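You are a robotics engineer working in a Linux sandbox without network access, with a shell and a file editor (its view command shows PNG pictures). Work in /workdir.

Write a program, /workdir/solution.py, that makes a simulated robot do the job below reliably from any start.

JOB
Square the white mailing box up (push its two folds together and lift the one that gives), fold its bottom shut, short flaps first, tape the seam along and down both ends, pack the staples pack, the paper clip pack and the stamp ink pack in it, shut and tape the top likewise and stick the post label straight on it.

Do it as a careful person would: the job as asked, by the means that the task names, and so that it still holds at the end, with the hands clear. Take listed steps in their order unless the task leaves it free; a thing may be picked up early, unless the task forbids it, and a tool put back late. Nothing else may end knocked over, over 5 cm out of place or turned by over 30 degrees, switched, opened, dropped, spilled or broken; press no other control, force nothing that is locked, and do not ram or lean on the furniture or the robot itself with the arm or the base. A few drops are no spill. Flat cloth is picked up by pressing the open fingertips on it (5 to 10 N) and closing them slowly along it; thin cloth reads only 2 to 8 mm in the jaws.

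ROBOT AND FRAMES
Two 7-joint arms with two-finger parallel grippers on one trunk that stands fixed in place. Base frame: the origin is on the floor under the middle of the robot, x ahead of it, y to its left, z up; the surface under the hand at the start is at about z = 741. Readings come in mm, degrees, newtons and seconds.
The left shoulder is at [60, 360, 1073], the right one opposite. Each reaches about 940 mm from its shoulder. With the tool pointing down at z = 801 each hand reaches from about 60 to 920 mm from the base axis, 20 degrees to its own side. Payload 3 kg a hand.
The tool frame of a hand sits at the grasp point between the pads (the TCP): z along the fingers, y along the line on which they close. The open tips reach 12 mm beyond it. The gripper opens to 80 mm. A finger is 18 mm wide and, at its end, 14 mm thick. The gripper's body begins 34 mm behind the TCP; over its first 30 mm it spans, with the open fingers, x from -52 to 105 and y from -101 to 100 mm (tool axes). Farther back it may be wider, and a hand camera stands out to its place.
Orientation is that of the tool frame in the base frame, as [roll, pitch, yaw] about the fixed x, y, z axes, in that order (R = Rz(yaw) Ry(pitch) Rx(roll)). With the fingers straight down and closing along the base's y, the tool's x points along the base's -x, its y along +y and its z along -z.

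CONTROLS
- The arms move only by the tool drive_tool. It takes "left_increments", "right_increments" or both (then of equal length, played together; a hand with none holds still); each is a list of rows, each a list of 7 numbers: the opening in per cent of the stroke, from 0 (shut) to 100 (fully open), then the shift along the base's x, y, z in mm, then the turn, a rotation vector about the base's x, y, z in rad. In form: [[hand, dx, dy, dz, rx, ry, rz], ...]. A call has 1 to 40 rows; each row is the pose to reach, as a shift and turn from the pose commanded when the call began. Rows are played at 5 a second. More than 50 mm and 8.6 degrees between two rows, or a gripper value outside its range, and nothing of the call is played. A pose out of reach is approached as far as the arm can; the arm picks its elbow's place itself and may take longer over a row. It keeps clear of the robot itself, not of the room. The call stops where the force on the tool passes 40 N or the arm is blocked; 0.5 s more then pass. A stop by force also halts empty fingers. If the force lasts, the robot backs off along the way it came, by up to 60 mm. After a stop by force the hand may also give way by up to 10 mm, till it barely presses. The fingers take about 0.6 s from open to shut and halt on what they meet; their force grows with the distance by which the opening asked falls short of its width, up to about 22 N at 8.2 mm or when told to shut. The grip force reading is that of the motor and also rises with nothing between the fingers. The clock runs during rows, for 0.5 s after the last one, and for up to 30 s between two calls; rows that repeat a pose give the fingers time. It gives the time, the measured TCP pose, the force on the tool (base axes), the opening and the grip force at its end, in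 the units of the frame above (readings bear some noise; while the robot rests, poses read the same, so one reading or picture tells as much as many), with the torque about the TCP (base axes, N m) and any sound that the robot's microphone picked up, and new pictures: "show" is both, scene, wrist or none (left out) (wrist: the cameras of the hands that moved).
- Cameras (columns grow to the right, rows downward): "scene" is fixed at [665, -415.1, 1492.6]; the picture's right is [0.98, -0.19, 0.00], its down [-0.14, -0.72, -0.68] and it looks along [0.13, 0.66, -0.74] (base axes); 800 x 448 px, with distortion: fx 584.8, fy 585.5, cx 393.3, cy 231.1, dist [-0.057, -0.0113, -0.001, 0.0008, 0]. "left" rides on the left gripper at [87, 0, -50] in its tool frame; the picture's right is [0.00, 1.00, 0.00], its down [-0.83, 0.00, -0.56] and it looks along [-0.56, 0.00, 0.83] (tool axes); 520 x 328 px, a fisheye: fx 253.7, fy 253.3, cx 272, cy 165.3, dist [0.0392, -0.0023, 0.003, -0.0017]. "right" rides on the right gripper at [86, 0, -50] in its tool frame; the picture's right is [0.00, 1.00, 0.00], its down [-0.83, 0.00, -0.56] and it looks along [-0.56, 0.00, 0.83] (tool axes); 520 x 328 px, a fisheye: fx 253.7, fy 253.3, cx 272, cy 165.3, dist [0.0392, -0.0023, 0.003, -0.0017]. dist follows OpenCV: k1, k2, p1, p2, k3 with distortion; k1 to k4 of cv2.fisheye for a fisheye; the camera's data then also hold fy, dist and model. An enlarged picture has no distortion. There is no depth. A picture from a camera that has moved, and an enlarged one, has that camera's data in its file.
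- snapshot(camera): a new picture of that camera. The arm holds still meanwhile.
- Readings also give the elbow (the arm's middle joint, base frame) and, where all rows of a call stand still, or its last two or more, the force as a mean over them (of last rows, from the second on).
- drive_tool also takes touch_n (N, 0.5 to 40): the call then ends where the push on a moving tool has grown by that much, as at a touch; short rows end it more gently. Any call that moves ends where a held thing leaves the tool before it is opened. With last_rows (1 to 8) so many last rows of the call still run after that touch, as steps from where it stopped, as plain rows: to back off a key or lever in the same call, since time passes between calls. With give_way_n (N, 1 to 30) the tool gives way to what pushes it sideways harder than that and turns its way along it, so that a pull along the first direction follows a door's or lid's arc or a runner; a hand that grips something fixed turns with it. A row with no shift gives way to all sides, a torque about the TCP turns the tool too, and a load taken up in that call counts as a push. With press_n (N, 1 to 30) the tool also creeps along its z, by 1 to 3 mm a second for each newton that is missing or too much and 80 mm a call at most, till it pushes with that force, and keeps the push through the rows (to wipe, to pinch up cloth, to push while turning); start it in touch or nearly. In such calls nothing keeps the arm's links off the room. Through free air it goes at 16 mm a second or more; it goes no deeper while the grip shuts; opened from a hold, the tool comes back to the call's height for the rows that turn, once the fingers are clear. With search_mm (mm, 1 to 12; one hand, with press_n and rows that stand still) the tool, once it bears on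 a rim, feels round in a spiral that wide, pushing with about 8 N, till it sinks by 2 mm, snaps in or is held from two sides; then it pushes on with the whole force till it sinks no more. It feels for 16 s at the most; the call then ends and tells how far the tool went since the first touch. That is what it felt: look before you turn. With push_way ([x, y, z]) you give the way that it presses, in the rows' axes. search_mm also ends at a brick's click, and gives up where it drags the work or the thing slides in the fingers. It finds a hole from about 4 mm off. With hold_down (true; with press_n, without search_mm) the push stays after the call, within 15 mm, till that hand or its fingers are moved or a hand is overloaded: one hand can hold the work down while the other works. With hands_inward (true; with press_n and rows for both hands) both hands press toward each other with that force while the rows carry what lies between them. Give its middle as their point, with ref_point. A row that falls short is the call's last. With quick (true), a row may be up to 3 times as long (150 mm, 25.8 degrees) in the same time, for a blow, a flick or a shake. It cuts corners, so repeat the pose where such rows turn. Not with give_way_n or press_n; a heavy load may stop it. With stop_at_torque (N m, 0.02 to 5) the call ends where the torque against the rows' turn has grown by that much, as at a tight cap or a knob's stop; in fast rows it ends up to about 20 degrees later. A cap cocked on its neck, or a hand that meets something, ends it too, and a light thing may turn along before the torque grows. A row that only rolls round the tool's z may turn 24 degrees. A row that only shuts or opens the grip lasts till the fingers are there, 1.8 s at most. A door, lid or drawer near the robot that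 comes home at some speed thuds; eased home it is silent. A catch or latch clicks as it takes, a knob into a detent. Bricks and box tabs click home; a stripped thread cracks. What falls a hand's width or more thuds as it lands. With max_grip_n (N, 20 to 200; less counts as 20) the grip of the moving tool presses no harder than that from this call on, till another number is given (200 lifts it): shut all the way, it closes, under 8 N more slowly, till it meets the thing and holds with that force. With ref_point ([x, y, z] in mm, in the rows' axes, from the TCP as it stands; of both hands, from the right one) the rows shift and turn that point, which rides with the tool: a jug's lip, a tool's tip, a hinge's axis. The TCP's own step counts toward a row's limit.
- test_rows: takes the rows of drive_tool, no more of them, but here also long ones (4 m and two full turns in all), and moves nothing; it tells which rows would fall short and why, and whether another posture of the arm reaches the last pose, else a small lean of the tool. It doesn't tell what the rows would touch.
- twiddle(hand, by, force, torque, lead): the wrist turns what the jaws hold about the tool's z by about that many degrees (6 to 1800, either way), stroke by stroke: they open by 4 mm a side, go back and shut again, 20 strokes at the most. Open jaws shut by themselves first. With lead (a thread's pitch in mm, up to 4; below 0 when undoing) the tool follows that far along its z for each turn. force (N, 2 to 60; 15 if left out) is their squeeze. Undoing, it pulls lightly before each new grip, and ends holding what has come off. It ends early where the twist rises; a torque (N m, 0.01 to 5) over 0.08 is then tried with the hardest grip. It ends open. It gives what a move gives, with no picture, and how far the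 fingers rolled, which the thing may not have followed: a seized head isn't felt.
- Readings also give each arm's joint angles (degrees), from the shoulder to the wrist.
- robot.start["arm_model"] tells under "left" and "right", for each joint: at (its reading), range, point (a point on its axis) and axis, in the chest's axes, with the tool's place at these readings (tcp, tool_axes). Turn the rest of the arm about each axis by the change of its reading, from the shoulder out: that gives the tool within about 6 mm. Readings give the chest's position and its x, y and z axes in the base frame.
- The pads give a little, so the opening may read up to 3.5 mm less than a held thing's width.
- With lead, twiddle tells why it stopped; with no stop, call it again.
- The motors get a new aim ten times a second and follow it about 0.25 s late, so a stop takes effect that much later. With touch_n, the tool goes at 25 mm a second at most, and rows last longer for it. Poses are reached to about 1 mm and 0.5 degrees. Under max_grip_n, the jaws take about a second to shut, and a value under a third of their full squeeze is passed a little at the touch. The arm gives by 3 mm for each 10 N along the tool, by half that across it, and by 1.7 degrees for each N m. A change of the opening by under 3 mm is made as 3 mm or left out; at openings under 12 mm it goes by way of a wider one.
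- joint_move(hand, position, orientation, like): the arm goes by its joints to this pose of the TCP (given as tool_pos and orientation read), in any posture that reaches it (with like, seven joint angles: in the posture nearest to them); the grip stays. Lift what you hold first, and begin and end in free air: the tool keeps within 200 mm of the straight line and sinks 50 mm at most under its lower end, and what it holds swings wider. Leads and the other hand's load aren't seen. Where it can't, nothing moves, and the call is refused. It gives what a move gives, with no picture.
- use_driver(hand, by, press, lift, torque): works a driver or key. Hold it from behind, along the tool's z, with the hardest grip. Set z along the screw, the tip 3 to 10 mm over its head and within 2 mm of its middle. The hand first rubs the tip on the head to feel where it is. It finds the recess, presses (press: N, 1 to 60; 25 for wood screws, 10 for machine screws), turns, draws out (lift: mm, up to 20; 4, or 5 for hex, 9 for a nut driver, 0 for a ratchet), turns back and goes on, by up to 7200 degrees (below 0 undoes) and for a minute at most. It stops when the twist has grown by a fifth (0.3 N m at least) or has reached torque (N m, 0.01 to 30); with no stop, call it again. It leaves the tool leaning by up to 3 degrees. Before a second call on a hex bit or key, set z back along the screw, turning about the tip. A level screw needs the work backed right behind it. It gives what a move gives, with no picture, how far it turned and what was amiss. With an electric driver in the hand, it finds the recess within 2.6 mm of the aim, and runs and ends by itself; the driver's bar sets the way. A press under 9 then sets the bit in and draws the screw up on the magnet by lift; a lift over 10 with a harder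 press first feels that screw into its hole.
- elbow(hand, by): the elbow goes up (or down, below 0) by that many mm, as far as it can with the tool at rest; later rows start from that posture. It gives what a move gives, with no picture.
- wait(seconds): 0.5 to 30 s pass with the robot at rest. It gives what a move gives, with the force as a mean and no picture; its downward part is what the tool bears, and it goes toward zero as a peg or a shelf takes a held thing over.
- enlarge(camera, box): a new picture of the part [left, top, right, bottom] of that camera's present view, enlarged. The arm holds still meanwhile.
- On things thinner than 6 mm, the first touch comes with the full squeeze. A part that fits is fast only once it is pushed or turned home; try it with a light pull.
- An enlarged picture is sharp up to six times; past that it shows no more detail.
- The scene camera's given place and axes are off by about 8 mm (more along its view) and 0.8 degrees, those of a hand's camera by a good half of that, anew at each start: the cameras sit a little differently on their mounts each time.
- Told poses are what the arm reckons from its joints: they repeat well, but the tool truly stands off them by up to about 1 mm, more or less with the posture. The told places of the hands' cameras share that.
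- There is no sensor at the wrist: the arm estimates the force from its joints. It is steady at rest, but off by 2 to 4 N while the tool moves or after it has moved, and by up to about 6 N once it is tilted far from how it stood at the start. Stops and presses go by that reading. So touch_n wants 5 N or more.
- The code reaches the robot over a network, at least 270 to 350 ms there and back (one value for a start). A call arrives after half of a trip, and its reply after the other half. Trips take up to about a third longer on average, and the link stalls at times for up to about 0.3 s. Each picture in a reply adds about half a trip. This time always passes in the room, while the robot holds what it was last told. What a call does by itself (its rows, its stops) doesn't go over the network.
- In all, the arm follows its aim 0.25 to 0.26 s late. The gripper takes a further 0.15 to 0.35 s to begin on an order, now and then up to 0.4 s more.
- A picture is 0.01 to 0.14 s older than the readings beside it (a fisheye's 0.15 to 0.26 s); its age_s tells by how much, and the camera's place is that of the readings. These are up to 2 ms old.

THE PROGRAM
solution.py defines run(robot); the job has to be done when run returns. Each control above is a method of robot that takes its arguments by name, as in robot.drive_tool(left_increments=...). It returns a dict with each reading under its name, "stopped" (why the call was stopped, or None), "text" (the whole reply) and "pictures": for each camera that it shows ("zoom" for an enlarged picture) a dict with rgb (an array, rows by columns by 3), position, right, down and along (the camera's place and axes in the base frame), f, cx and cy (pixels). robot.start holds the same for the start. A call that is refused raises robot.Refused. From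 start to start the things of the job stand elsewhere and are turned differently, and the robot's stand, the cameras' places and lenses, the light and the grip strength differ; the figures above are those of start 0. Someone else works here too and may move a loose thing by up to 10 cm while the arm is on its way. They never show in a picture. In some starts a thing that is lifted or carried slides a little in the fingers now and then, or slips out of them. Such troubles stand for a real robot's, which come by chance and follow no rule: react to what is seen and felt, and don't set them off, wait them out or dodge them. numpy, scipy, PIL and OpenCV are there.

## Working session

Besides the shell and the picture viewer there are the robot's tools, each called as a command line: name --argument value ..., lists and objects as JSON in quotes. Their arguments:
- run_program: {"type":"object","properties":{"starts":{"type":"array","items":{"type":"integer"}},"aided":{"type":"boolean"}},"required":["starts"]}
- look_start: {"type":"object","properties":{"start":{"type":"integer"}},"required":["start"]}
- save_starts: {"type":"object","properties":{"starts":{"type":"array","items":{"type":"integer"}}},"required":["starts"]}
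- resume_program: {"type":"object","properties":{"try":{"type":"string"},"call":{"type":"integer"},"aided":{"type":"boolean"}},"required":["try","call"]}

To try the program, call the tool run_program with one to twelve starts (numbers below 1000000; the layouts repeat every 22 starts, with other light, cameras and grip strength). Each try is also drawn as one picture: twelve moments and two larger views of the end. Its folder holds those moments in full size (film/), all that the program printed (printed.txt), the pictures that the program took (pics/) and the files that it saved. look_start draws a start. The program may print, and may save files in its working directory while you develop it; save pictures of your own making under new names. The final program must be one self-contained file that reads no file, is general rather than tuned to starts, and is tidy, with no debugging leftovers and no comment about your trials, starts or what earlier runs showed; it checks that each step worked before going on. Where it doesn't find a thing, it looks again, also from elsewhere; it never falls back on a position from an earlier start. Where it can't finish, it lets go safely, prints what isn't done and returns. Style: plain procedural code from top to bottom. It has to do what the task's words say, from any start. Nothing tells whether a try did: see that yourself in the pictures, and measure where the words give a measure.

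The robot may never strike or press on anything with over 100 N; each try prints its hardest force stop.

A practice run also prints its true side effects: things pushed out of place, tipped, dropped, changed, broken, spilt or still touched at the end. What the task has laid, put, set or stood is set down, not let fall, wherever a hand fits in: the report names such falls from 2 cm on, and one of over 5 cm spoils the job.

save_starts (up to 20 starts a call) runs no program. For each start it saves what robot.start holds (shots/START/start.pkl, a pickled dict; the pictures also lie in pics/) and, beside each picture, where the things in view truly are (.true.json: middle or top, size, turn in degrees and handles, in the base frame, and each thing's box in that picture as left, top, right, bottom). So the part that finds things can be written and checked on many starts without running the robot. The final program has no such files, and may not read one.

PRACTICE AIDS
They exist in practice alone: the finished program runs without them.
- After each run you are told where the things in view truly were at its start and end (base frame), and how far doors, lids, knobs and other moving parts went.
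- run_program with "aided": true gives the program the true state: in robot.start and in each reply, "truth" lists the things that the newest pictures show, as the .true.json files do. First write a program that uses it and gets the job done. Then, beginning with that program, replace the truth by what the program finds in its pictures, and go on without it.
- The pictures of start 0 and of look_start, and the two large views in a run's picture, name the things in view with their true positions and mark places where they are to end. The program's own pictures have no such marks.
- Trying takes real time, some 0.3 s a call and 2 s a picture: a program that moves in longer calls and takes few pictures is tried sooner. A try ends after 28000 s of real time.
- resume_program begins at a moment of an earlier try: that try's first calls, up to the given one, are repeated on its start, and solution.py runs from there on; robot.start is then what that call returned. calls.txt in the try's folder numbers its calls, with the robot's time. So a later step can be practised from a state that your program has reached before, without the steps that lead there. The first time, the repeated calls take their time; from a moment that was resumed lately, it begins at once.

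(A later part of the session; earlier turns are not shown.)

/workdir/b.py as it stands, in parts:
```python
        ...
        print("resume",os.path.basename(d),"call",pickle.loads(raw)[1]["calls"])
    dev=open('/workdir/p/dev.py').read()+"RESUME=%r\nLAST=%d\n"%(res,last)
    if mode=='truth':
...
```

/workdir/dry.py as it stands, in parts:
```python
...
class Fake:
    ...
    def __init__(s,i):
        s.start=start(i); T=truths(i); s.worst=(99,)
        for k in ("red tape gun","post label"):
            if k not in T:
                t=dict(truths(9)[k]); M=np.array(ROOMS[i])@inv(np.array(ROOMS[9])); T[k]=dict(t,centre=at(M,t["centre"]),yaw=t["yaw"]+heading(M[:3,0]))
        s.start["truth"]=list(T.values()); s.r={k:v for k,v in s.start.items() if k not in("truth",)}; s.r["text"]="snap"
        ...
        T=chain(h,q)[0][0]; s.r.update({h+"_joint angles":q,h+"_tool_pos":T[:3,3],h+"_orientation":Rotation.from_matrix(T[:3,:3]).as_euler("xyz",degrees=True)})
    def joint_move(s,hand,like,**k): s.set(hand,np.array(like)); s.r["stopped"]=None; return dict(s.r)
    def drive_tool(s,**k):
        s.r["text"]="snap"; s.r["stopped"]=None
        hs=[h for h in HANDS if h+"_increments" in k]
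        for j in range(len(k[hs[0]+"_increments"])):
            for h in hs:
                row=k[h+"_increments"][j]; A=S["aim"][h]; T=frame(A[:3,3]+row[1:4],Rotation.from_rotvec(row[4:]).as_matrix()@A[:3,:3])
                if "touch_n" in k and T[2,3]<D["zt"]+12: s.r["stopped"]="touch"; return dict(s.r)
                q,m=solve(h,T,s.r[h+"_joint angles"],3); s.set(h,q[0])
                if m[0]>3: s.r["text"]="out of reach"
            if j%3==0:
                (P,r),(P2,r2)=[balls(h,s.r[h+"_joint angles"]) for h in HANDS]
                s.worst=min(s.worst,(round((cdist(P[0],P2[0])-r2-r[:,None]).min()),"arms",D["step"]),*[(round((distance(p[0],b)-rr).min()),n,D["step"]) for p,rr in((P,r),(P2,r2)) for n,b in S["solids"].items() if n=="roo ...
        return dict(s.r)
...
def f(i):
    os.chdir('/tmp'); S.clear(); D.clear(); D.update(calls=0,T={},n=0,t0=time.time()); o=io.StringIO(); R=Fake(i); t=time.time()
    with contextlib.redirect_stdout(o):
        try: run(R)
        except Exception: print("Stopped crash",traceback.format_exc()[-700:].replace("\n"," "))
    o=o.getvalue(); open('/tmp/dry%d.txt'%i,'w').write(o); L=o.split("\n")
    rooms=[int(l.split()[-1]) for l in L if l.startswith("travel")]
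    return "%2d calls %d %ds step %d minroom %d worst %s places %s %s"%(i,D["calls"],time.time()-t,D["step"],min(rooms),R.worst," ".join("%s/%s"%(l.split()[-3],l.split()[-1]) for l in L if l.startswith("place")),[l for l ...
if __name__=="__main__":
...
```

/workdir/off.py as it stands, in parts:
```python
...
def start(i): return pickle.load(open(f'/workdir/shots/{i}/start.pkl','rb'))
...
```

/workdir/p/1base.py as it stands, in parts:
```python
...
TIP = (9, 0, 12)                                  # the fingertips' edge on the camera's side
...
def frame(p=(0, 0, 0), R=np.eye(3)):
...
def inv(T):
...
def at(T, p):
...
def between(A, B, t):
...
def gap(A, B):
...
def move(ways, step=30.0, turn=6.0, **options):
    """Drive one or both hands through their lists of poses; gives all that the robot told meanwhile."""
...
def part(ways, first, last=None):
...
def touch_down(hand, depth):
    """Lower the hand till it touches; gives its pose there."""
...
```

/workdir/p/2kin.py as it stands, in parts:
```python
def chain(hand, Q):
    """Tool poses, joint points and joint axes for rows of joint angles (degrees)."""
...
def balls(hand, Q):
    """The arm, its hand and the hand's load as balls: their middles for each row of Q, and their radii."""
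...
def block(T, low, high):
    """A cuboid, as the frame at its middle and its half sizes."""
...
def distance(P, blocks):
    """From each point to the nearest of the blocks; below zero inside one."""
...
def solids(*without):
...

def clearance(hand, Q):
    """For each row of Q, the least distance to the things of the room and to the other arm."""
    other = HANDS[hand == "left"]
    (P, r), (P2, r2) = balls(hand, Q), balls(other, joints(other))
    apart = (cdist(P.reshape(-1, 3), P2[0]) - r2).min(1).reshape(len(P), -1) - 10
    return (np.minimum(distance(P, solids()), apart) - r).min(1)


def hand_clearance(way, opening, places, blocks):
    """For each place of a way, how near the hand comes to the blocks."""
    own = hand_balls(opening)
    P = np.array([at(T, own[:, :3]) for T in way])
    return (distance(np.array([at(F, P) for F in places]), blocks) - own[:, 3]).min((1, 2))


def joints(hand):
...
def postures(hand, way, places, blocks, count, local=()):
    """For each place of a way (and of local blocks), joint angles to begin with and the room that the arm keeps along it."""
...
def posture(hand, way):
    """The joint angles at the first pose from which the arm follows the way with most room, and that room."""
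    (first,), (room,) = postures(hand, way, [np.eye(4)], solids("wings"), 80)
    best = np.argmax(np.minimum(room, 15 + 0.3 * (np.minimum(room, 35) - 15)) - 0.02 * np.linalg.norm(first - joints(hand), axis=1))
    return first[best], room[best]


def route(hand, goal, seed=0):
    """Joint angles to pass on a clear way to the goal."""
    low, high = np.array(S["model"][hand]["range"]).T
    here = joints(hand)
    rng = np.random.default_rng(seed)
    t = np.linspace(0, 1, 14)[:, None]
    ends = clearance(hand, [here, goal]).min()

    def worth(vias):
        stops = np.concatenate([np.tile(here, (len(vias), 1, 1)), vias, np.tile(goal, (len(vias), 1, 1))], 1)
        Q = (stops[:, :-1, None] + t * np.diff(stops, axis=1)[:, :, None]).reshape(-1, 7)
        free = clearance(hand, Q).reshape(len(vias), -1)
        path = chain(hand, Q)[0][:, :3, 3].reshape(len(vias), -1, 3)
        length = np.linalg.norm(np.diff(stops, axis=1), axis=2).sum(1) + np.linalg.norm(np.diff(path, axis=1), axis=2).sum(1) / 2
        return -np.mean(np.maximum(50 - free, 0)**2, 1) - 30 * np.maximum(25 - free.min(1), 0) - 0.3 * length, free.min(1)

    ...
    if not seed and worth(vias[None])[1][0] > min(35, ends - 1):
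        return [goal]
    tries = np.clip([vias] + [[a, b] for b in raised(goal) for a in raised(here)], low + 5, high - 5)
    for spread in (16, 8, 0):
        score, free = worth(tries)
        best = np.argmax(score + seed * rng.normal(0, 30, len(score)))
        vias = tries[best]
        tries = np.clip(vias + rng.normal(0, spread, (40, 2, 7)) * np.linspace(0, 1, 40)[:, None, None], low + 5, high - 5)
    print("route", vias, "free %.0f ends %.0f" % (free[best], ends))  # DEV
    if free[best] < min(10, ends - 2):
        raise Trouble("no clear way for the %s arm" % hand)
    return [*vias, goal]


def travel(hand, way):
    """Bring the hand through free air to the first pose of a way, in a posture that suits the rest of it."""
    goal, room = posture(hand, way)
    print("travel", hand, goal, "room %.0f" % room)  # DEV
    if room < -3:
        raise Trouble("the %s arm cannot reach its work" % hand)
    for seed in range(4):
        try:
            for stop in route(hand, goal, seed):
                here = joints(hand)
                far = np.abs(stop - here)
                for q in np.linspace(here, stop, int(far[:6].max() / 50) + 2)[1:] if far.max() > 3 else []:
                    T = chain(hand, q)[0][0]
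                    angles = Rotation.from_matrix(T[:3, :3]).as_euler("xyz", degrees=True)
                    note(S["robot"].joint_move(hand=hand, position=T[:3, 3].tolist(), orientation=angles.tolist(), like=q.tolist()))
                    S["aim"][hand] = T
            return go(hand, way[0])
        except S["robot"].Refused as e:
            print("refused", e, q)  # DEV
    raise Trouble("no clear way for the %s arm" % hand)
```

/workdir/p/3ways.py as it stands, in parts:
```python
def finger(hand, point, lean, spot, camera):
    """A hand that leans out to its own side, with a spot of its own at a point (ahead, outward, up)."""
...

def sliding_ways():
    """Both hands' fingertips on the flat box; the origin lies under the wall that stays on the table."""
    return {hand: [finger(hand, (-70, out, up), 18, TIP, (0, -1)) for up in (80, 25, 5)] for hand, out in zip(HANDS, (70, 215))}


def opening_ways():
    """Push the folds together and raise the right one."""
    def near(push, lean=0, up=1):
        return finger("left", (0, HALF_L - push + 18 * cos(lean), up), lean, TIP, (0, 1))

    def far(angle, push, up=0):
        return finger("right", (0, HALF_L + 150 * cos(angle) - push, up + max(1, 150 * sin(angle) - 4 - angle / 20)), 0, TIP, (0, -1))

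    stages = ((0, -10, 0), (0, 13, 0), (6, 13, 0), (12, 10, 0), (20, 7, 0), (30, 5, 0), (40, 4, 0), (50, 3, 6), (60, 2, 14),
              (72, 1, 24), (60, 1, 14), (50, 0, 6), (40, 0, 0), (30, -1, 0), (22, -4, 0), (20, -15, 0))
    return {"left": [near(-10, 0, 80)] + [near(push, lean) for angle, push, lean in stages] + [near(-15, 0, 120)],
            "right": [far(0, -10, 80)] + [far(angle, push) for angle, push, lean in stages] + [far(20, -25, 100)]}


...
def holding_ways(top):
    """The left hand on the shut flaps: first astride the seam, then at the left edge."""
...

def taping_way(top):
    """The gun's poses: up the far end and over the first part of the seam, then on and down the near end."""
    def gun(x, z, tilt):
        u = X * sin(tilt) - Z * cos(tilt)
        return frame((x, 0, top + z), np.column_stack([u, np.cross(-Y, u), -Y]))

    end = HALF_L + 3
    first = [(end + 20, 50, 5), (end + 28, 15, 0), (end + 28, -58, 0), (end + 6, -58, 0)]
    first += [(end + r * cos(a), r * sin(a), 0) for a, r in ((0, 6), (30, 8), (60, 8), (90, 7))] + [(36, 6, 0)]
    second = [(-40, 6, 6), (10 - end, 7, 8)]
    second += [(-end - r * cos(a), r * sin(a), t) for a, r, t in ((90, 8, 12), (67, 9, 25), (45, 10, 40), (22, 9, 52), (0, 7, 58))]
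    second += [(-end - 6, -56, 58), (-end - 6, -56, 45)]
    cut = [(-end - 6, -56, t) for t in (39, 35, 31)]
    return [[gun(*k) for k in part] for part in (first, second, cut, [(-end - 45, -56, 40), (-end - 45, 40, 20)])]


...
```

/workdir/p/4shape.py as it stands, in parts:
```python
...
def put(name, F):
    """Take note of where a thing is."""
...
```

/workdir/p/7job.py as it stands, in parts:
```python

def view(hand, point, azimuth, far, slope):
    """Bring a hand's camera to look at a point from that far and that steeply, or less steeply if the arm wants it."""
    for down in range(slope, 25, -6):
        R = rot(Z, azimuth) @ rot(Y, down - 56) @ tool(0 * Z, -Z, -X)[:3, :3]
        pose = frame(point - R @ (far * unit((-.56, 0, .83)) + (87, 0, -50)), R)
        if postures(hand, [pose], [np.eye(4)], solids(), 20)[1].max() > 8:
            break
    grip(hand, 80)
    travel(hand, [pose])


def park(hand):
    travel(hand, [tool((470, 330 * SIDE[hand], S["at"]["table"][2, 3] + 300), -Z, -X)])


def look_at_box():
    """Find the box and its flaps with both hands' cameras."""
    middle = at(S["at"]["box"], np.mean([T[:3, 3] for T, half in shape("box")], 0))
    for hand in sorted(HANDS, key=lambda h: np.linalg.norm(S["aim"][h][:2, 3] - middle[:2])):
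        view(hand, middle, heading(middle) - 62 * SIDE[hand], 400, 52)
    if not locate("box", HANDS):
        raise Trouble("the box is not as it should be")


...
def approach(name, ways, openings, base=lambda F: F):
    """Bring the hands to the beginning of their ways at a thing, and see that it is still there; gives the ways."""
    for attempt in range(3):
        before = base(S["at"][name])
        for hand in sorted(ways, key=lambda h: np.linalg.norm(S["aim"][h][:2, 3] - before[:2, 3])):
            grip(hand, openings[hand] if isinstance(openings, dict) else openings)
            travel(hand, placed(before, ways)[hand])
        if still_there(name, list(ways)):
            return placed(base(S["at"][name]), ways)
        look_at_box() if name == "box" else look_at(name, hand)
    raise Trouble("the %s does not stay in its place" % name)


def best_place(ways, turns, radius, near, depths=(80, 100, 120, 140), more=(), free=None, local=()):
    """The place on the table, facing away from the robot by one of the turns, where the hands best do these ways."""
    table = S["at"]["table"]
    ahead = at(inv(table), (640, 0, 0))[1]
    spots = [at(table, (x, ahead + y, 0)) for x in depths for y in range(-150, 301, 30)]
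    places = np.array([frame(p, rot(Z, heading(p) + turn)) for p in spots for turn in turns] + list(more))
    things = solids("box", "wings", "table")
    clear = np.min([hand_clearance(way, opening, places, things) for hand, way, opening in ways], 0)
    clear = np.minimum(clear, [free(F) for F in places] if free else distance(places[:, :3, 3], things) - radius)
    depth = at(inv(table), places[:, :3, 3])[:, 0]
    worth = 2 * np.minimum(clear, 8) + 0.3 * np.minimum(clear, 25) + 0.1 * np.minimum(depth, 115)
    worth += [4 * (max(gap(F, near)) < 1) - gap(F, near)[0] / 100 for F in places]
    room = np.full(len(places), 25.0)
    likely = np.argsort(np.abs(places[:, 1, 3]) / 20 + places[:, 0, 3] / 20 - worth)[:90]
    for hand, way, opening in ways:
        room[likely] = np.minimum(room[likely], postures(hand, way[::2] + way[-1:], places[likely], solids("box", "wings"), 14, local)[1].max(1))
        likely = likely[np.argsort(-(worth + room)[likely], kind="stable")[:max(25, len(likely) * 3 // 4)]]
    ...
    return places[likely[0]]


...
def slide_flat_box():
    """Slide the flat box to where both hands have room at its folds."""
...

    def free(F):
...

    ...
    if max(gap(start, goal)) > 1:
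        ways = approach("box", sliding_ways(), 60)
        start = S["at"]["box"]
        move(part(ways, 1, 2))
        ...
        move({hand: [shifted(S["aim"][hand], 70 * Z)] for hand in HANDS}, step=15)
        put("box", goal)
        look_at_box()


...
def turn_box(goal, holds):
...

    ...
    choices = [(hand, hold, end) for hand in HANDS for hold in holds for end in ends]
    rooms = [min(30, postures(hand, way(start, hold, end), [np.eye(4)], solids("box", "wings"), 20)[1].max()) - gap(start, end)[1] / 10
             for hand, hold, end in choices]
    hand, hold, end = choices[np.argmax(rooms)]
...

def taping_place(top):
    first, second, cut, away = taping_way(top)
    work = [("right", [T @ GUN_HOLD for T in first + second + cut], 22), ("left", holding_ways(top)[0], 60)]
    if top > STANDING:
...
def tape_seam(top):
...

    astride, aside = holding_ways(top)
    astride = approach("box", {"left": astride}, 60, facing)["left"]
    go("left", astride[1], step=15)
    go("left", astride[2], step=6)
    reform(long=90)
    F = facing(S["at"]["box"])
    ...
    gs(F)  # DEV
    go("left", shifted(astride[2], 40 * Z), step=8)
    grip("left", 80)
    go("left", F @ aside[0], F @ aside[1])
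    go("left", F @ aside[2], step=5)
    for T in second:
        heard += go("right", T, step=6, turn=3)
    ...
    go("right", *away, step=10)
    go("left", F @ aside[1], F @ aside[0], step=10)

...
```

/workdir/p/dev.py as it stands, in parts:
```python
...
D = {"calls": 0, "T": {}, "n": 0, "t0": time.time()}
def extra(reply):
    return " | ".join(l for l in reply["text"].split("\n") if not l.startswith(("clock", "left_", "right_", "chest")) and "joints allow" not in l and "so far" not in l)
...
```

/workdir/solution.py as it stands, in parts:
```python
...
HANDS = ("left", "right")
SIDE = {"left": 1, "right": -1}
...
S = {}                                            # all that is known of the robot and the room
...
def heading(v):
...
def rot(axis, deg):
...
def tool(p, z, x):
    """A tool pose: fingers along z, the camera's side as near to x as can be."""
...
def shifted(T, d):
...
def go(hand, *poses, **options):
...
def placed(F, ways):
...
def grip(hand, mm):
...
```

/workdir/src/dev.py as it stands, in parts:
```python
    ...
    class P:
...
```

```bash
cd /workdir && python3 - <<'E'
s=open('/workdir/p/2kin.py').read()
a=s.index("def clearance("); b=s.index("def hand_clearance")
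s=s[:a]+'''def clearance(hand, Q, blocks):
    """For each row of Q, the least distance to the blocks and to the other arm."""
    other = HANDS[hand == "left"]
    (P, r), (P2, r2) = balls(hand, Q), balls(other, joints(other))
    apart = (cdist(P.reshape(-1, 3), P2[0]) - r2).min(1).reshape(len(P), -1) - 10
    return (np.minimum(distance(P, blocks), apart) - r).min(1)


'''+s[b:]
s=s.replace("clearance(hand, [here, goal])","clearance(hand, [here, goal], solids())").replace("free = clearance(hand, Q)","free = clearance(hand, Q, solids())")
s=s.replace('''    best = np.argmax(np.minimum(room, 15 + 0.3 * (np.minimum(room, 35) - 15)) - 0.02 * np.linalg.norm(first - joints(hand), axis=1))
''','''    worth = np.minimum(room, 15 + 0.3 * (np.minimum(room, 35) - 15)) + np.clip(clearance(hand, first, []), -10, 20) / 3
    best = np.argmax(worth - 0.02 * np.linalg.norm(first - joints(hand), axis=1))
''')
s=s.replace('''def travel(hand, way):
    """Bring the hand through free air to the first pose of a way, in a posture that suits the rest of it."""
    goal, room = posture(hand, way)
''','''def park(hand):
    travel(hand, [tool((470, 350 * SIDE[hand], S["at"]["table"][2, 3] + 320), -Z, -X)])


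def travel(hand, way, other_idle=False):
    """Bring the hand through free air to the first pose of a way, in a posture that suits the rest of it."""
    goal, room = posture(hand, way)
    if other_idle and clearance(hand, goal, [])[0] < 15:
        park(HANDS[hand == "left"])
        goal, room = posture(hand, way)
''')
s=s.replace('''    if room < -3:''','''    if room < -3 or clearance(hand, goal, [])[0] < -12:''')
s=s.replace('''print("travel", hand, goal, "room %.0f" % room)  # DEV''','''log("travel", hand, goal, "room %.0f" % room, loud=room < 8)  # DEV''')
s=s.replace('''print("route", vias, "free %.0f ends %.0f" % (free[best], ends))  # DEV''','''log("route", hand, "free %.0f ends %.0f" % (free[best], ends), loud=free[best] < 8)  # DEV''')
open('/workdir/p/2kin.py','w').write(s)
s=open('/workdir/p/7job.py').read()
a=s.index("def park"); b=s.index("def look_at_box"); s=s[:a]+s[b:]
s=s.replace("def view(hand, point, azimuth, far, slope):","def view(hand, point, azimuth, far, slope, other_idle=True):").replace("travel(hand, [pose])","travel(hand, [pose], other_idle)")
s=s.replace('''    for hand in sorted(HANDS, key=lambda h: np.linalg.norm(S["aim"][h][:2, 3] - middle[:2])):
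        view(hand, middle, heading(middle) - 62 * SIDE[hand], 400, 52)''','''    for i, hand in enumerate(nearest_first(HANDS, middle)):
        view(hand, middle, heading(middle) - 62 * SIDE[hand], 400, 52, i == 0)''')
s=s.replace('''for hand in sorted(ways, key=lambda h: np.linalg.norm(S["aim"][h][:2, 3] - before[:2, 3])):''','''for i, hand in enumerate(nearest_first(ways, before[:3, 3])):''')
s=s.replace("travel(hand, placed(before, ways)[hand])",'travel(hand, placed(before, ways)[hand], i == 0)')
s=s.replace("def look_at_box():",'''def nearest_first(hands, point):
    return sorted(hands, key=lambda hand: np.linalg.norm(S["aim"][hand][:2, 3] - point[:2]))


def look_at_box():''')
open('/workdir/p/7job.py','w').write(s)
s=open('/workdir/p/dev.py').read()
s=s.replace("def extra(reply):",'''def log(*a, loud=False):
    if loud or D.get("dry"): print(*a)
    with open("log.txt", "a") as f: print(D["calls"], *a, file=f)
def extra(reply):''')
open('/workdir/p/dev.py','w').write(s)
s=open('/workdir/dry.py').read()
s=s.replace("D.update(calls=0,","D.update(dry=1,calls=0,").replace("s.worst=(99,)","s.worst={}")
a=s.index("                s.worst=min(s.worst,"); b=s.index("        return dict(s.r)\n    def wait")
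s=s[:a]+'''                W=[((cdist(P[0],P2[0])-r2-r[:,None]).min(),"arms")]+[((distance(p[0],b)-rr).min(),n[:7]) for p,rr in((P,r),(P2,r2)) for n,b in S["solids"].items() if n=="room" or (n in("tape gun","label","staples pack","stamp ink pack") and D["step"] not in (6,10,11,12,16,17))]
                for d,n in W:
                    if d<-4.5*(n=="arms"):
                        fs=[f for f in traceback.extract_stack() if f.filename.endswith("solution.py") and f.name not in("call","move","go","run","grip")]
                        key="%d %s %s:%d%s"%(D["step"],n,fs[0].name[:6],fs[0].lineno,"".join("/"+f.name[:6] for f in fs[1:])); s.worst[key]=min(s.worst.get(key,0),round(d))
'''+s[b:]
s=s.replace('''"%2d calls %d %ds step %d minroom %d worst %s places %s %s"%(i,D["calls"],time.time()-t,D["step"],min(rooms),R.worst," ".join("%s/%s"%(l.split()[-3],l.split()[-1]) for l in L if l.startswith("place")),''','''"%2d step %d room %d %s %s"%(i,D["step"],min(rooms),R.worst,''')
open('/workdir/dry.py','w').write(s)
E
python3 b.py truth && python3 dry.py 0 1 2 3 6 10 11 13 16 21 2>/dev/null
```

```text
 0 step 17 room 5 {'1 arms square:669': -12, '16 arms tape_s:794': -15, '16 arms tape_s:801': -11, '16 arms tape_s:802': -7} ['Stopped: the right arm cannot reach its work']
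 1 step 17 room 11 {'0 room survey:1024/park/travel': -14, '0 room survey:1030/park/travel': -14, '0 room survey:1028/view/travel': -14, '1 room square:663/slide_/approa': -14, '1 room square:663/slide_/approa/travel': -14, '1 label square:663/slide_/touch_': -31, '1 label square:663/slide_': -31, '9 room turn_f:899/turn_b/park/travel': -14, '9 room turn_f:899/turn_b/approa': -14, '9 room turn_f:899/turn_b/approa/travel': -14, '9 room turn_f:899/turn_b': -14, '9 room turn_f:899/turn_b/look_a/view': -14, '9 room turn_f:899/turn_b/look_a/view/travel': -14, '17 room stick_:865/park/travel': -14, '17 room stick_:866/look_a/view/travel': -14, '17 room stick_:867/approa/travel': -14, '17 room stick_:868': -14, '17 room stick_:869': -14, '17 room stick_:870': -14, '17 room stick_:871': -14, '17 room stick_:873': -14, '17 room stick_:874': -14, '17 room stick_:877/approa/travel': -14, '17 room stick_:878': -14, '17 room stick_:881': -14} []
 2 step 17 room 13 {'1 tape gu square:663/slide_': -5, '16 room tape_s:791': -19, '16 room tape_s:802': -19, '16 room tape_s:804/travel': -19, '16 room tape_s:805': -19, '16 room tape_s:806': -19, '16 room tape_s:807': -19, '16 room tape_s:809': -19} []
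 3 step 17 room 13 {'9 arms turn_f:899/turn_b': -5, '9 arms turn_f:899/turn_b/look_a/view': -6} []
 6 step 17 room 14 {} []
10 step 17 room 3 {'16 arms tape_s:794': -13, '16 arms tape_s:801': -7} ['Stopped: the right arm cannot reach its work']
11 step 17 room 11 {'0 room survey:1024/park/travel': -30, '0 room survey:1030/park/travel': -30, '0 room survey:1028/view/travel': -30, '1 room square:663/slide_/approa': -30, '1 room square:663/slide_/approa/travel': -30, '1 tape gu square:663/slide_': -4, '9 room turn_f:899/turn_b/park/travel': -30, '9 room turn_f:899/turn_b/approa': -30, '9 room turn_f:899/turn_b/approa/travel': -30, '9 room turn_f:899/turn_b': -30, '9 room turn_f:899/turn_b/look_a/view': -30, '9 room turn_f:899/turn_b/look_a/view/travel': -30, '17 room stick_:865/park/travel': -30, '17 room stick_:866/look_a/view/travel': -30, '17 room stick_:867/approa/travel': -30, '17 room stick_:868': -30, '17 room stick_:869': -30, '17 room stick_:870': -30, '17 room stick_:871': -30, '17 room stick_:873': -30, '17 room stick_:874': -30, '17 room stick_:877/approa/travel': -30, '17 room stick_:878': -30, '17 room stick_:881': -30} []
13 step 17 room 11 {'1 tape gu square:663/slide_/touch_': -10, '1 tape gu square:663/slide_': -10} []
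16 step 17 room 13 {} []
21 step 17 room 14 {'1 tape gu square:663/slide_/touch_': -19, '1 tape gu square:663/slide_': -19} []
```

```bash
cd /workdir && python3 - <<'E'
s=open('/workdir/p/2kin.py').read()
s=s.replace('''    travel(hand, [tool((470, 350 * SIDE[hand], S["at"]["table"][2, 3] + 320), -Z, -X)])''','''    table = S["at"]["table"]
    x, y, z = at(inv(table), (470, 350 * SIDE[hand], 0))
    travel(hand, [tool(at(table, (x, min(y, -170), 320)), -Z, -X)])''')
open('/workdir/p/2kin.py','w').write(s)
s=open('/workdir/p/3ways.py').read()
s=s.replace("zip(HANDS, (70, 215))","zip(HANDS, (85, 140))")
open('/workdir/p/3ways.py','w').write(s)
s=open('/workdir/dry.py').read()
s=s.replace('''W=[((cdist(P[0],P2[0])-r2-r[:,None]).min(),"arms")]''','''M=cdist(P[0],P2[0])-r2-r[:,None]; W=[(M.min(),"arms%d,%d"%np.unravel_index(M.argmin(),M.shape))]''').replace('(n=="arms")','(n[:4]=="arms")')
s=s.replace('''key="%d %s %s:%d%s"%(D["step"],n,fs[0].name[:6],fs[0].lineno,"".join("/"+f.name[:6] for f in fs[1:])); s.worst[key]=min(s.worst.get(key,0),round(d))''','''key="%d %s"%(D["step"],n); v=(round(d),"%d%s"%(fs[0].lineno,"".join("/"+f.name[:6] for f in fs[1:]))); s.worst[key]=min(s.worst.get(key,v),v)''')
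open('/workdir/dry.py','w').write(s)
E
python3 b.py truth && python3 dry.py 0 2 3 10 2>/dev/null; grep -A42 "== 16" /tmp/dry0.txt | grep -v "gun cmd" | cut -c1-150; grep place /tmp/dry0.txt /tmp/dry2.txt;  grep -A12 "== 16" /tmp/dry2.txt | grep -v "gun cmd" | cut -c1-150
```

```text
 0 step 17 room 5 {'1 arms4,5': (-12, '671'), '16 arms6,33': (-15, '796'), '16 arms5,33': (-11, '803')} ['Stopped: the right arm cannot reach its work']
 2 step 17 room 13 {'16 room': (-19, '793')} []
 3 step 17 room 13 {'9 arms8,18': (-6, '901/turn_b/look_a/view')} []
10 step 17 room 3 {'16 arms6,33': (-13, '796'), '16 arms5,33': (-7, '803')} ['Stopped: the right arm cannot reach its work']
== 16 tape the top call 432 clock 0 real 41 cpu 41
travel right [-11.5   6.2  23.4 127.6  -3.4  46.8   3.6] room 46
travel right [ 27.4  26.6 -10.4 114.1   7.2  39.9  83.5] room 35
travel left [-70.2 -46.3  91.4 135.9  61.5  50.1 -22.5] room 38
travel right [-0.2 59.1 51.4 69.4 68.7 39.9 55.1] room 26
route right free 24 ends 24
travel right [ 27.4  26.6 -10.4 114.1   7.2  39.9  83.5] room 35
route right free 32 ends 32
travel left [-54.6 -43.5  56.7 141.3  41.5  69.2 -68. ] room 33
travel right [ 27.1  11.9  10.5 105.1   0.6  60.2 -41.4] room 69
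== 17 stick the label on call 485 clock 0 real 44 cpu 44
travel left [-67.3 -49.6  59.3 141.2  42.7  74.9 -33.4] room 33
travel right [20.8 56.3 -0.7 42.3  0.6 81.3  1.3] room 15
travel right [  9.   45.   12.1  89.  -39.6  14.3 -53.3] room 39
travel left [-67.3 -49.6  59.3 141.2  42.7  74.9 -33.4] room 33
travel right [ 45.5  38.7   8.7  83.9 -55.8  46.8   0.9] room 50
Stopped: the right arm cannot reach its work
Not done: stick the label on
  File "/workdir/solution.py", line 1054, in run
    step(*arguments)
    ~~~~^^^^^^^^^^^^
  File "/workdir/solution.py", line 879, in stick_label
    ways = approach("box", {"right": labelling_ways(top)["right"]}, 0, facing)
  File "/workdir/solution.py", line 606, in approach
    travel(hand, placed(before, ways)[hand], i == 0)
    ~~~~~~^^^^^^^^^^^^^^^^^^^^^^^^^^^^^^^^^^^^^^^^^^
  File "/workdir/solution.py", line 349, in travel

at call 502 L [ 470.  350. 1061.] F[0. 0. 0.] w80.0 R [791.7 -77.8 947.3] F[0. 0. 0.] w80.0 snap

/tmp/dry0.txt:place [  85. -515.    0.] 5.0 room 25 clear 29
/tmp/dry0.txt:place [ 120. -515.    0.] 15.0 room 25 clear 29
/tmp/dry0.txt:place [ 120. -575.    0.] -1.0 room 25 clear 17
/tmp/dry0.txt:place [ 120. -575.    0.] -26.0 room 14 clear 44
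/tmp/dry0.txt:place [ 120. -605.    0.] -4.0 room 25 clear 28
/tmp/dry0.txt:    travel(hand, placed(before, ways)[hand], i == 0)
/tmp/dry2.txt:place [ 105.  -528.6    0. ] -12.0 room 25 clear 18
/tmp/dry2.txt:place [ 120.  -528.6    0. ] 18.0 room 25 clear 30
/tmp/dry2.txt:place [ 120.  -558.6    0. ] 5.0 room 25 clear 18
/tmp/dry2.txt:place [ 120.  -528.6    0. ] -27.0 room 12 clear 37
/tmp/dry2.txt:place [ 120.  -528.6    0. ] -2.0 room 25 clear 35
== 16 tape the top call 430 clock 0 real 45 cpu 44
travel right [-27.5  10.3  25.4 124.4  -6.1  46.5   4. ] room 50
travel right [ 11.6  30.   -8.9 110.1   6.9  40.5  83.6] room 35
travel left [ 16.3  11.3  12.7 129.2 -13.4  31.5  37.6] room 38
travel right [-6.2 55.2 45.1 73.4 71.1 51.  54.6] room 29
route right free 24 ends 24
```

```bash
cd /workdir && python3 - <<'E'
s=open('/workdir/p/2kin.py').read()
s=s.replace('''at(inv(table), (470, 350 * SIDE[hand], 0))''','''at(inv(table), rot(Z, heading(S["at"]["box"][:3, 3])) @ (470, 350 * SIDE[hand], 0))''')
s=s.replace('''    best = np.argmax(worth - 0.02 * np.linalg.norm(first - joints(hand), axis=1))
''','''    shoulder, elbow, wrist = chain(hand, first)[1].transpose(1, 0, 2)[1:6:2]
    across = np.cross(Z, wrist - shoulder) * SIDE[hand]
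    elbow_out = np.sum((elbow - shoulder) * across, 1) / np.linalg.norm(across, axis=1)
    best = np.argmax(worth + np.minimum(elbow_out, 0) / 20 - 0.02 * np.linalg.norm(first - joints(hand), axis=1))
''')
open('/workdir/p/2kin.py','w').write(s)
s=open('/workdir/p/7job.py').read()
s=s.replace('''    astride, aside = holding_ways(top)
    astride = approach("box", {"left": astride}, 60, facing)["left"]
    go("left", astride[1], step=15)
    go("left", astride[2], step=6)
''','''    holds = approach("box", {"left": holding_way(top)}, 60, facing)["left"]
    go("left", *holds[:2], step=15)
    go("left", holds[2], step=6)
''').replace('''    go("left", shifted(astride[2], 40 * Z), step=8)
    grip("left", 80)
    go("left", F @ aside[0], F @ aside[1])
    go("left", F @ aside[2], step=5)
''','''    go("left", holds[3], step=8)
    grip("left", 80)
    go("left", *holds[4:6])
    go("left", holds[6], step=5)
''').replace('go("left", F @ aside[1], F @ aside[0], step=10)','go("left", holds[5], holds[4], step=10)').replace("holding_ways(top)[0]","holding_way(top)")
open('/workdir/p/7job.py','w').write(s)
E
grep -n "def holding_ways" -A5 p/3ways.py; for r in 036 037 038; do sed -n '/^def run/,$p' runs/$r*/solution.py | grep -n "left"; done
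```

```text
101:def holding_ways(top):
102-    """The left hand on the shut flaps: first astride the seam, then at the left edge."""
103-    astride = [tool((-50, 0, top + 13.4 + h), rot(Y, -10) @ -Z, -X) for h in (85, 50, -14)]
104-    return astride, [finger("left", (0, y, top + h), 25, TIP, (0, 1)) for y, h in ((150, 50), (71, 20), (71, -14))]
105-
106-
2:    begin(robot); dev9(); S["grip"]={"left":60,"right":0}
5:    go("left",[S["aim"]["left"]]*10,press_n=25,hold_down=True); rep("hold")
9:    zat("scene",at(B,[80,0,0]),70); snap("left"); snap("right")
2:    begin(robot); dev9(); S["grip"]={"left":60,"right":0}
6:    go("left",shifted(measured("left"),40*Z),step=8); S["aim"]["left"]=measured("left"); rep("left up"); snap("left")
8:    S["grip"]["left"]=80
9:    go("left",shifted(measured("left"),[-30,170,20]))
10:    travel("left",[shifted(L(50),70*Y),L(0)]); snap("left"); go("left",[L(20),L(-14)],step=8); rep("side"); snap("left")
14:    snap("left"); snap("right")
2:    begin(robot); dev9(); S["grip"]={"left":60,"right":0}
5:    go("left",shifted(S["aim"]["left"],-14*Z),step=4); rep("hold")
```

```bash
cd /workdir && sed -n '/^def run/,$p' runs/037*/solution.py; cut -c1-200 runs/037*/printed.txt; python3 tile.py -r 39 -c 3 -w 500 film
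```

```text
def run(robot):
    begin(robot); dev9(); S["grip"]={"left":60,"right":0}
    B=frame([658,-15,917.])
    solid("box",B,[-113,-79,-178],[113,79,0]); del S["solids"]["gun"]; carry()
    S["aim"]["right"]=gun(frame([658,-13,917.]),36,5,0)
    go("left",shifted(measured("left"),40*Z),step=8); S["aim"]["left"]=measured("left"); rep("left up"); snap("left")
    L=lambda h: B@tool([0,65+5,h+14.7],rot(X,-25)@-Z,Y)
    S["grip"]["left"]=80
    go("left",shifted(measured("left"),[-30,170,20]))
    travel("left",[shifted(L(50),70*Y),L(0)]); snap("left"); go("left",[L(20),L(-14)],step=8); rep("side"); snap("left")
    arc=lambda a,r,t: gun(B,-113-r*np.cos(np.radians(a)),r*np.sin(np.radians(a)),t)
    for w in ([gun(B,-40,5,28)],[gun(B,-108,6,55)],[arc(a,8,55) for a in (90,67,45)],[arc(a,8,55) for a in (22,0)],[gun(B,-121,-30,55)],[gun(B,-121,-60,55)],[gun(B,-121,-60,45)],[gun(B,-121,-60,38)],[gun(B,-121,-60,31)],[gun(B,-122,-60,24)]):
        go("right",w,step=5,turn=3); rep(gp(B))
    snap("left"); snap("right")
left up FL [-0.1  0.  -0.1] FR [ 2.2  2.4 14.3] babof=90.6 fbof=90.5 lbof=98.7 rbof=98.3 ftf=-0.9 rtf=-0 baw=92.6 lw=87.4 rw=87.4 [661.0, 61.0, 865.0] -180.0 90 
travel left [ -6.5  20.6  25.2 110.1  21.5  45.7 -87.6] room 35
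side FL [-8.2  1.1 28.7] FR [ 2.2  2.1 13.1] babof=90.6 fbof=90.5 lbof=98.7 rbof=98.3 ftf=-1.2 rtf=-0 baw=92.6 lw=87.4 rw=87.4 [661.0, 61.0, 865.0] -180.0 90 
[-37.9   2.6   7.8] FL [-7.7  1.2 28.3] FR [2.5 2.3 8.5] babof=90.6 fbof=90.5 lbof=98.7 rbof=98.3 ftf=-1.1 baw=92.6 lw=87.4 rw=87.4 [661.0, 61.0, 865.0] -180.0 90 heard: rip, rip, rip
[-105.8    0.6    6.3] FL [-8.   0.9 29.2] FR [2.4 1.3 4.9] babof=90.5 fbof=90.5 lbof=98.7 rbof=98.3 ftf=-1.1 baw=92.6 lw=87.4 [661.0, 61.0, 865.0] -180.0 90 heard: rip, rip, rip, rip
[-115.7    1.     7.8] FL [-7.2  1.  28.3] FR [0.4 0.9 7.4] babof=90.5 fbof=90.5 lbof=98.7 rbof=98.3 ftf=-1.1 baw=92.6 lw=87.4 rw=87.4 [661.0, 61.0, 865.0] -180.0 90 
[-116.6    1.3    6.7] FL [-6.7  1.  28. ] FR [-3.5  1.5 13.6] babof=90.5 fbof=90.5 lbof=98.7 rbof=98.3 ftf=-1.1 baw=92.6 lw=87.4 rw=87.4 [661.0, 61.0, 865.0] -180.0 90 
[-113.9    2.8  -20.6] FL [-7.2  1.2 28.5] FR [ 0.3  1.3 12.7] babof=90.5 fbof=90.5 lbof=98.7 rbof=98.3 ftf=-1.1 baw=92.6 lw=87.4 rw=87.4 [661.0, 61.0, 865.0] -180.0 90 
[-108.6    0.   -44.4] FL [-7.   1.4 28.4] FR [ 0.4  0.  17.3] babof=90.5 fbof=90.5 lbof=98.7 rbof=98.3 ftf=-0.8 baw=92.6 lw=87.4 rw=87.4 [661.0, 62.0, 865.0] -180.0 90 heard: rip
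[-106.5    2.4  -44.8] FL [-7.   2.4 28.3] FR [-1.4  0.7 20.8] babof=90.5 fbof=90.5 lbof=98.7 rbof=98.3 ftf=-0.9 baw=92.6 lw=87.4 rw=87.4 [661.0, 61.0, 865.0] -180.0 90 heard: rip
[-103.4    3.7  -43.1] FL [-6.9  2.5 28.3] FR [-2.7  1.  24.9] babof=90.5 fbof=90.5 lbof=98.7 rbof=98.3 ftf=-1 baw=92.6 lw=87.4 [661.0, 61.0, 865.0] -180.0 90 
[-101.5    3.7  -42.6] FL [-6.2  2.1 27.7] FR [-2.5  0.1 27.7] babof=90.5 fbof=90.6 lbof=98.7 ftf=-0.9 baw=92.6 lw=87.4 [662.0, 61.0, 865.0] -180.0 90 
[-99.    4.9 -42. ] FL [-6.1  2.9 27.7] FR [-2.8  0.2 32.8] babof=90.5 fbof=90.6 lbof=98.8 ftf=-0.7 baw=92.6 lw=87.4 [662.0, 62.0, 865.0] 180.0 90 
/workdir/runs/039_start9 12
```

View /workdir/v/a.png

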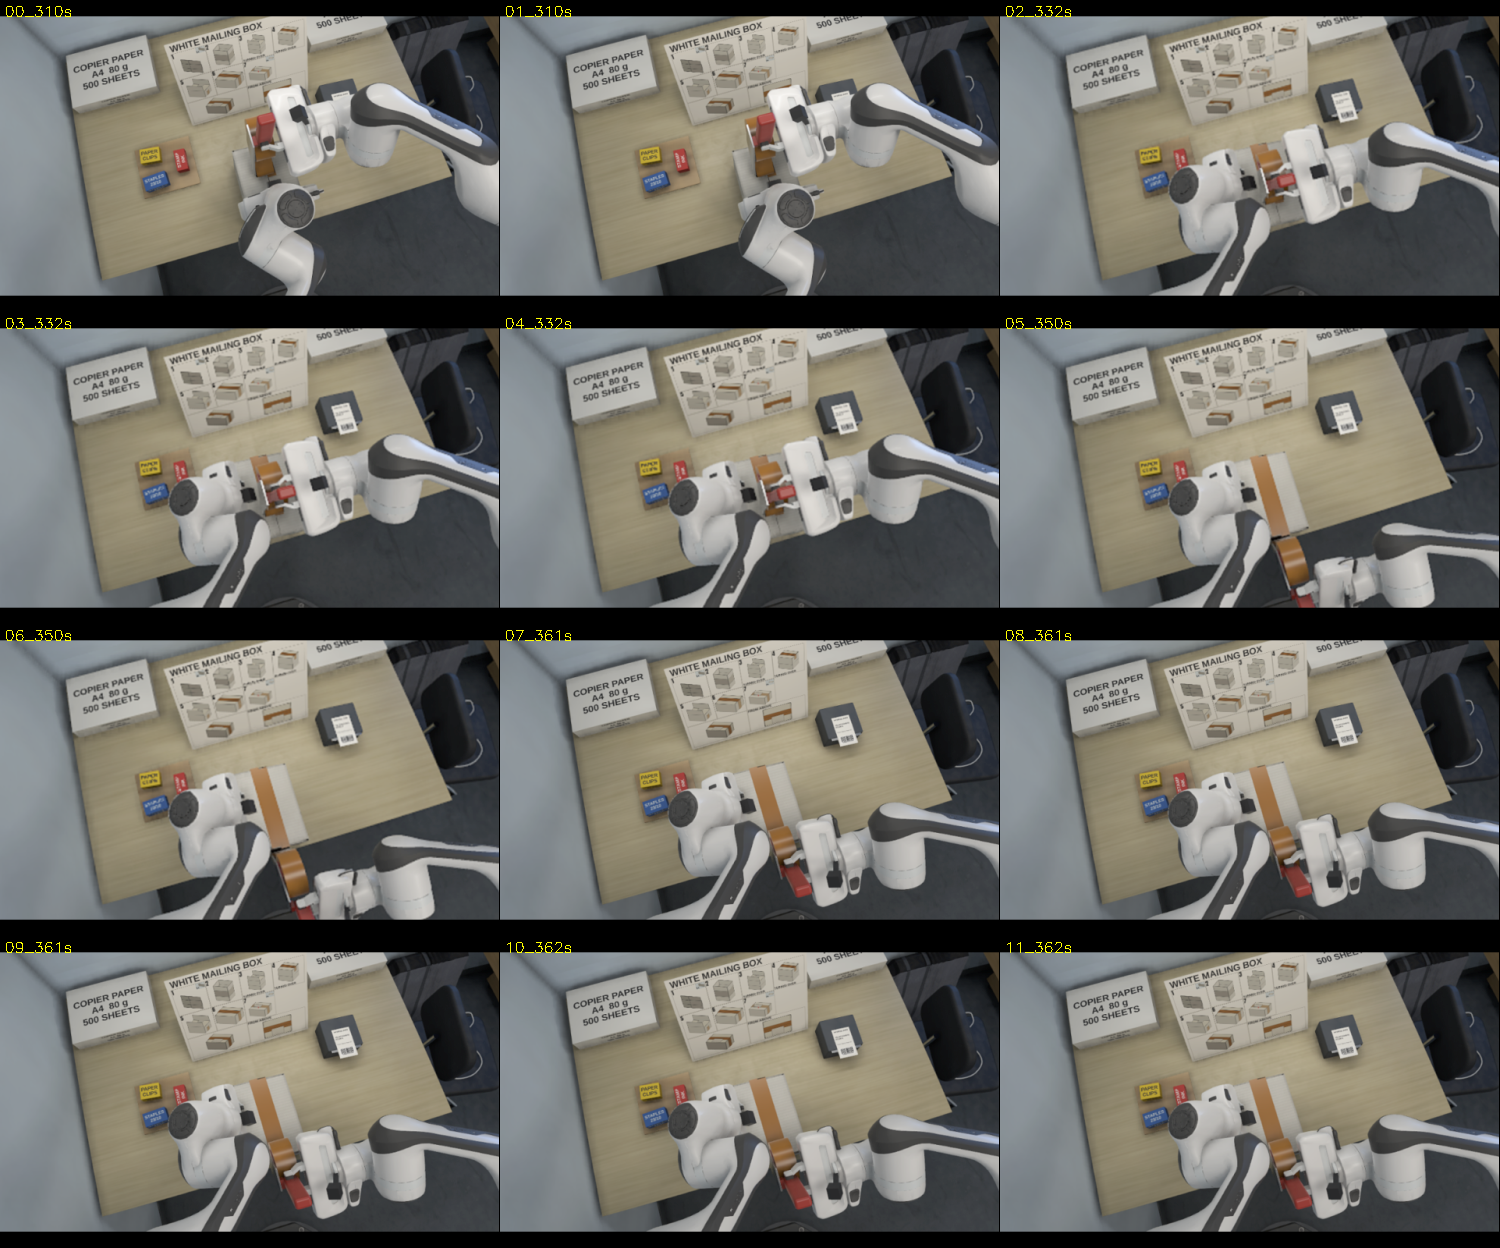

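```bash
cd /workdir && python3 - <<'E'
s=open('/workdir/p/3ways.py').read()
a=s.index("def holding_ways"); b=s.index("def taping_way")
s=s[:a]+'''def holding_way(top):
    """The left hand on the shut flaps: first astride the seam, then at the left edge."""
    points = ((-50, 0, 85), (-50, 0, 50), (-50, 0, -14), (-50, 0, 30), (-75, 130, 45))
    astride = [tool(np.add(p, (top + 13.4) * Z), rot(Y, -10) @ -Z, -X) for p in points]
    return astride + [finger("left", (0, y, top + h), 25, TIP, (0, 1)) for y, h in ((150, 50), (72, 20), (72, -14))]


'''+s[b:]
open('/workdir/p/3ways.py','w').write(s)
s=open('/workdir/p/7job.py').read()
s=s.replace("holds[4:6]","holds[4:7]").replace("holds[6], step=5","holds[7], step=5").replace("holds[5], holds[4], step=10","holds[6], holds[5], step=10")
open('/workdir/p/7job.py','w').write(s)
E
python3 b.py truth && python3 dry.py 2>/dev/null
```

```text
 0 step 17 room 5 {} []
 1 step 17 room 11 {} []
 2 step 17 room 14 {} []
 3 step 17 room 13 {} []
 4 step 17 room 14 {} []
 5 step 17 room 13 {} []
 6 step 17 room 14 {} []
 7 step 1 room 11 {} ['Stopped: a hand fell short of its way']
 8 step 17 room 14 {} []
 9 step 17 room 14 {} []
10 step 17 room 3 {'14 arms7,17': (-63, '897/turn_b/look_a/view')} []
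11 step 17 room 11 {} []
12 step 17 room 14 {} []
13 step 17 room 11 {} []
14 step 17 room 14 {} []
15 step 1 room 17 {'1 room': (-81, '669/slide_')} ['Stopped: a hand fell short of its way']
16 step 17 room 13 {} []
17 step 17 room 13 {} []
18 step 17 room 11 {} []
19 step 17 room 14 {} []
20 step 17 room 13 {} []
21 step 17 room 14 {} []
```

```bash
cd /workdir && python3 - <<'E'
s=open('/workdir/p/3ways.py').read()
a=s.index("def sliding_ways"); b=s.index("def opening_ways")
s=s[:a]+'''def sliding_ways(shift):
    """Both hands' fingertips drag the flat box; the origin lies under the wall that stays on the table."""
    stages = [(0, 80), (0, 25)] + [(t, 0) for t in np.linspace(0, 1, 6)] + [(1, 80)]
    return {hand: [between(np.eye(4), shift, t) @ finger(hand, (-70, out, up), 18, TIP, (0, -1)) for t, up in stages]
            for hand, out in zip(HANDS, (85, 140))}


'''+s[b:]
open('/workdir/p/3ways.py','w').write(s)
s=open('/workdir/p/7job.py').read()
a=s.index('        ways = approach("box", sliding_ways(), 60)'); b=s.index('        put("box", goal)')
s=s[:a]+'''        approach("box", sliding_ways(inv(start) @ goal), 60)
        ways = placed(S["at"]["box"], sliding_ways(inv(S["at"]["box"]) @ goal))
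        move(part(ways, 1, 2))
        for hand, way in ways.items():
            up = touch_down(hand, 30)[2, 3] - way[2][2, 3] - 3
            ways[hand] = [shifted(T, up * Z) for T in way]
        move(part(ways, 2, -1), step=12, turn=3)
        move(part(ways, -1), step=15)
'''+s[b:]
s=s.replace('''    rooms = [min(30, postures(hand, way(start, hold, end), [np.eye(4)], solids("box", "wings"), 20)[1].max()) - gap(start, end)[1] / 10
             for hand, hold, end in choices]''','''    rooms = []
    for hand, hold, end in choices:
        parked = block(frame(R=rot(Z, heading(start[:3, 3]))) @ frame((0, -SIDE[hand] * 400, start[2, 3])), (0, -170, 250), (500, 170, 900))
        room = postures(hand, way(start, hold, end), [np.eye(4)], solids("box", "wings") + [parked], 20)[1].max()
        rooms.append(min(room, 30) - gap(start, end)[1] / 10)''')
open('/workdir/p/7job.py','w').write(s)
E
python3 b.py truth && python3 dry.py 7 10 15 0 2>/dev/null
```

```text
 7 step 1 room 11 {} ['Stopped: a hand fell short of its way']
10 step 14 room -10 {} ['Stopped: the right arm cannot reach its work']
15 step 17 room 14 {} []
 0 step 17 room 5 {} []
```

```bash
cd /workdir && grep -A22 "== 1 " /tmp/dry7.txt | cut -c1-150; grep -A8 "== 14" /tmp/dry10.txt | cut -c1-150; grep -h "^turn\|^place" /tmp/dry10.txt /tmp/dry0.txt /tmp/dry15.txt | cut -c1-150
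```

```text
== 1 square the box call 32 clock 0 real 1 cpu 1
place [ 125.  -529.8    0. ] -18.0 room 25 clear 28
travel right [  9.3  18.3   0.2 135.2  43.1  23.   80.5] room 29
travel left [30.1 46.1  0.5 85.7 23.9 47.5 83.9] room 35
travel right [ 77.  -37.7 -63.1 142.5 -37.2  58.7  -8. ] room 32
travel left [ 23.5  14.   13.  108.   -0.6  55.3 -40.6] room 64
travel left [ 21.4  40.4   8.1  94.8  -7.4  45.3 -75.3] room 37
travel right [ 70.   32.7 -64.2 138.4  51.7  38.3  73. ] room 28
felt [np.float64(1.0000001531803946), np.float64(0.9999936050840006)]
travel left [ 25.4  11.5  10.2 106.5   0.7  59.2 -41.2] room 63
travel right [ 77.3 -38.6 -60.1 139.  -35.3  63.4  -8.8] room 35
travel left [ 30.   41.2  -1.5  94.5   1.4  44.3 -80.1] room 29
travel right [ 103.7  -27.2 -107.4  143.9  -15.7   24.    25.5] room 29
Stopped: a hand fell short of its way
Not done: square the box; stand it bottom up; fold the bottom's short flaps; turn it for taping; fold the bottom's long flaps; tape the bottom; turn i
  File "/workdir/solution.py", line 1063, in run
    step(*arguments)
    ~~~~^^^^^^^^^^^^
  File "/workdir/solution.py", line 687, in square_box
    go("right", *[F @ T for T in leaning_way()], step=6)
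    ~~^^^^^^^^^^^^^^^^^^^^^^^^^^^^^^^^^^^^^^^^^^^^^^^^^^
  File "/workdir/solution.py", line 153, in go
    return move({hand: poses}, **options)
== 14 turn it back for taping call 388 clock 0 real 33 cpu 33
place [ 120.  -659.6    0. ] -4.0 room 25 clear 37
turn right [ -17.6  -55.5  -86.8 -101.6 -207.7 -201.8 -255.4 -257.4 -309.3  -14.8 -296.6  -20.2 -251.6 -522.1 -425.9 -483.2]
travel left [ 26.  -72.  -46.  159.7 -43.2  86.5  11.5] room 14
travel right [ 37.5  55.8  46.6  82.  -90.1  82.3  32.1] room -10
Stopped: the right arm cannot reach its work
Not done: turn it back for taping; fold the top's long flaps; tape the top; stick the label on
  File "/workdir/solution.py", line 1063, in run
    step(*arguments)
place [  85.  -569.6    0. ] 15.0 room 25 clear 4
place [ 120.  -569.6    0. ] 5.0 room 25 clear 28
place [  80.  -599.6    0. ] 3.0 room 19 clear 24
turn left [  20.8   -3.6   20.    21.2   20.8   21.2   20.8  -39.1  -41.1   21.2  -43.1   -7.  -142.4 -207.7 -103.7 -150.1]
place [ 140.  -599.6    0. ] -13.0 room 14 clear 51
turn left [  -1.4    7.7   13.8    9.3   22.6   19.4  -33.5   18.7   22.6 -219.9    1.5 -146.8 -309.8  -91.4 -207.2  -48.7]
place [ 120.  -659.6    0. ] -4.0 room 25 clear 37
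turn right [ -17.6  -55.5  -86.8 -101.6 -207.7 -201.8 -255.4 -257.4 -309.3  -14.8 -296.6  -20.2 -251.6 -522.1 -425.9 -483.2]
place [  85. -515.    0.] 5.0 room 25 clear 29
place [ 120. -515.    0.] 15.0 room 25 clear 29
place [ 120. -575.    0.] -1.0 room 25 clear 17
turn left [  16.    -8.7   18.4   22.1   19.4   22.6   13.   -12.5  -54.2   22.6  -54.4    7.6 -168.7 -173.5 -117.2 -148.1]
place [ 120. -575.    0.] -26.0 room 14 clear 44
turn left [  -9.9   13.1   20.2   12.8   23.5   18.5  -13.6   18.5   23.5  -98.9    1.2 -160.3 -161.1  -93.6 -145.4  -60.4]
place [ 120. -605.    0.] -4.0 room 24 clear 28
turn left [  -1.5  -49.2  -54.9 -207.9 -212.  -176.8 -100.7 -238.8 -345.3  -18.3 -286.   -16.5 -250.4 -526.4 -196.8 -511.1]
place [ 125.  -520.7    0. ] -15.0 room 24 clear 23
place [ 120.  -520.7    0. ] -5.0 room 25 clear 34
place [ 140.  -520.7    0. ] -5.0 room 15 clear 22
turn left [ 18.8 -11.9  21.   21.   21.   21.   11.6 -53.9  21.   21.    8.8  18.7 -10.4  17.2  21.   21. ]
place [ 140.  -610.7    0. ] -39.0 room 13 clear 53
turn right [  -5.7   12.4   11.9   17.7   -0.7  -37.4 -116.2  -37.1   24.3   17.7   20.     8.8   19.6  -36.7   24.3   17.7]
place [ 140.  -520.7    0. ] -15.0 room 20 clear 22
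turn left [  10.1  -94.2  -45.7  -94.5 -440.6 -445.2 -388.  -445.1 -150.7  -32.8 -207.3  -17.7  -51.2 -291.5  -23.7 -304.1]
```

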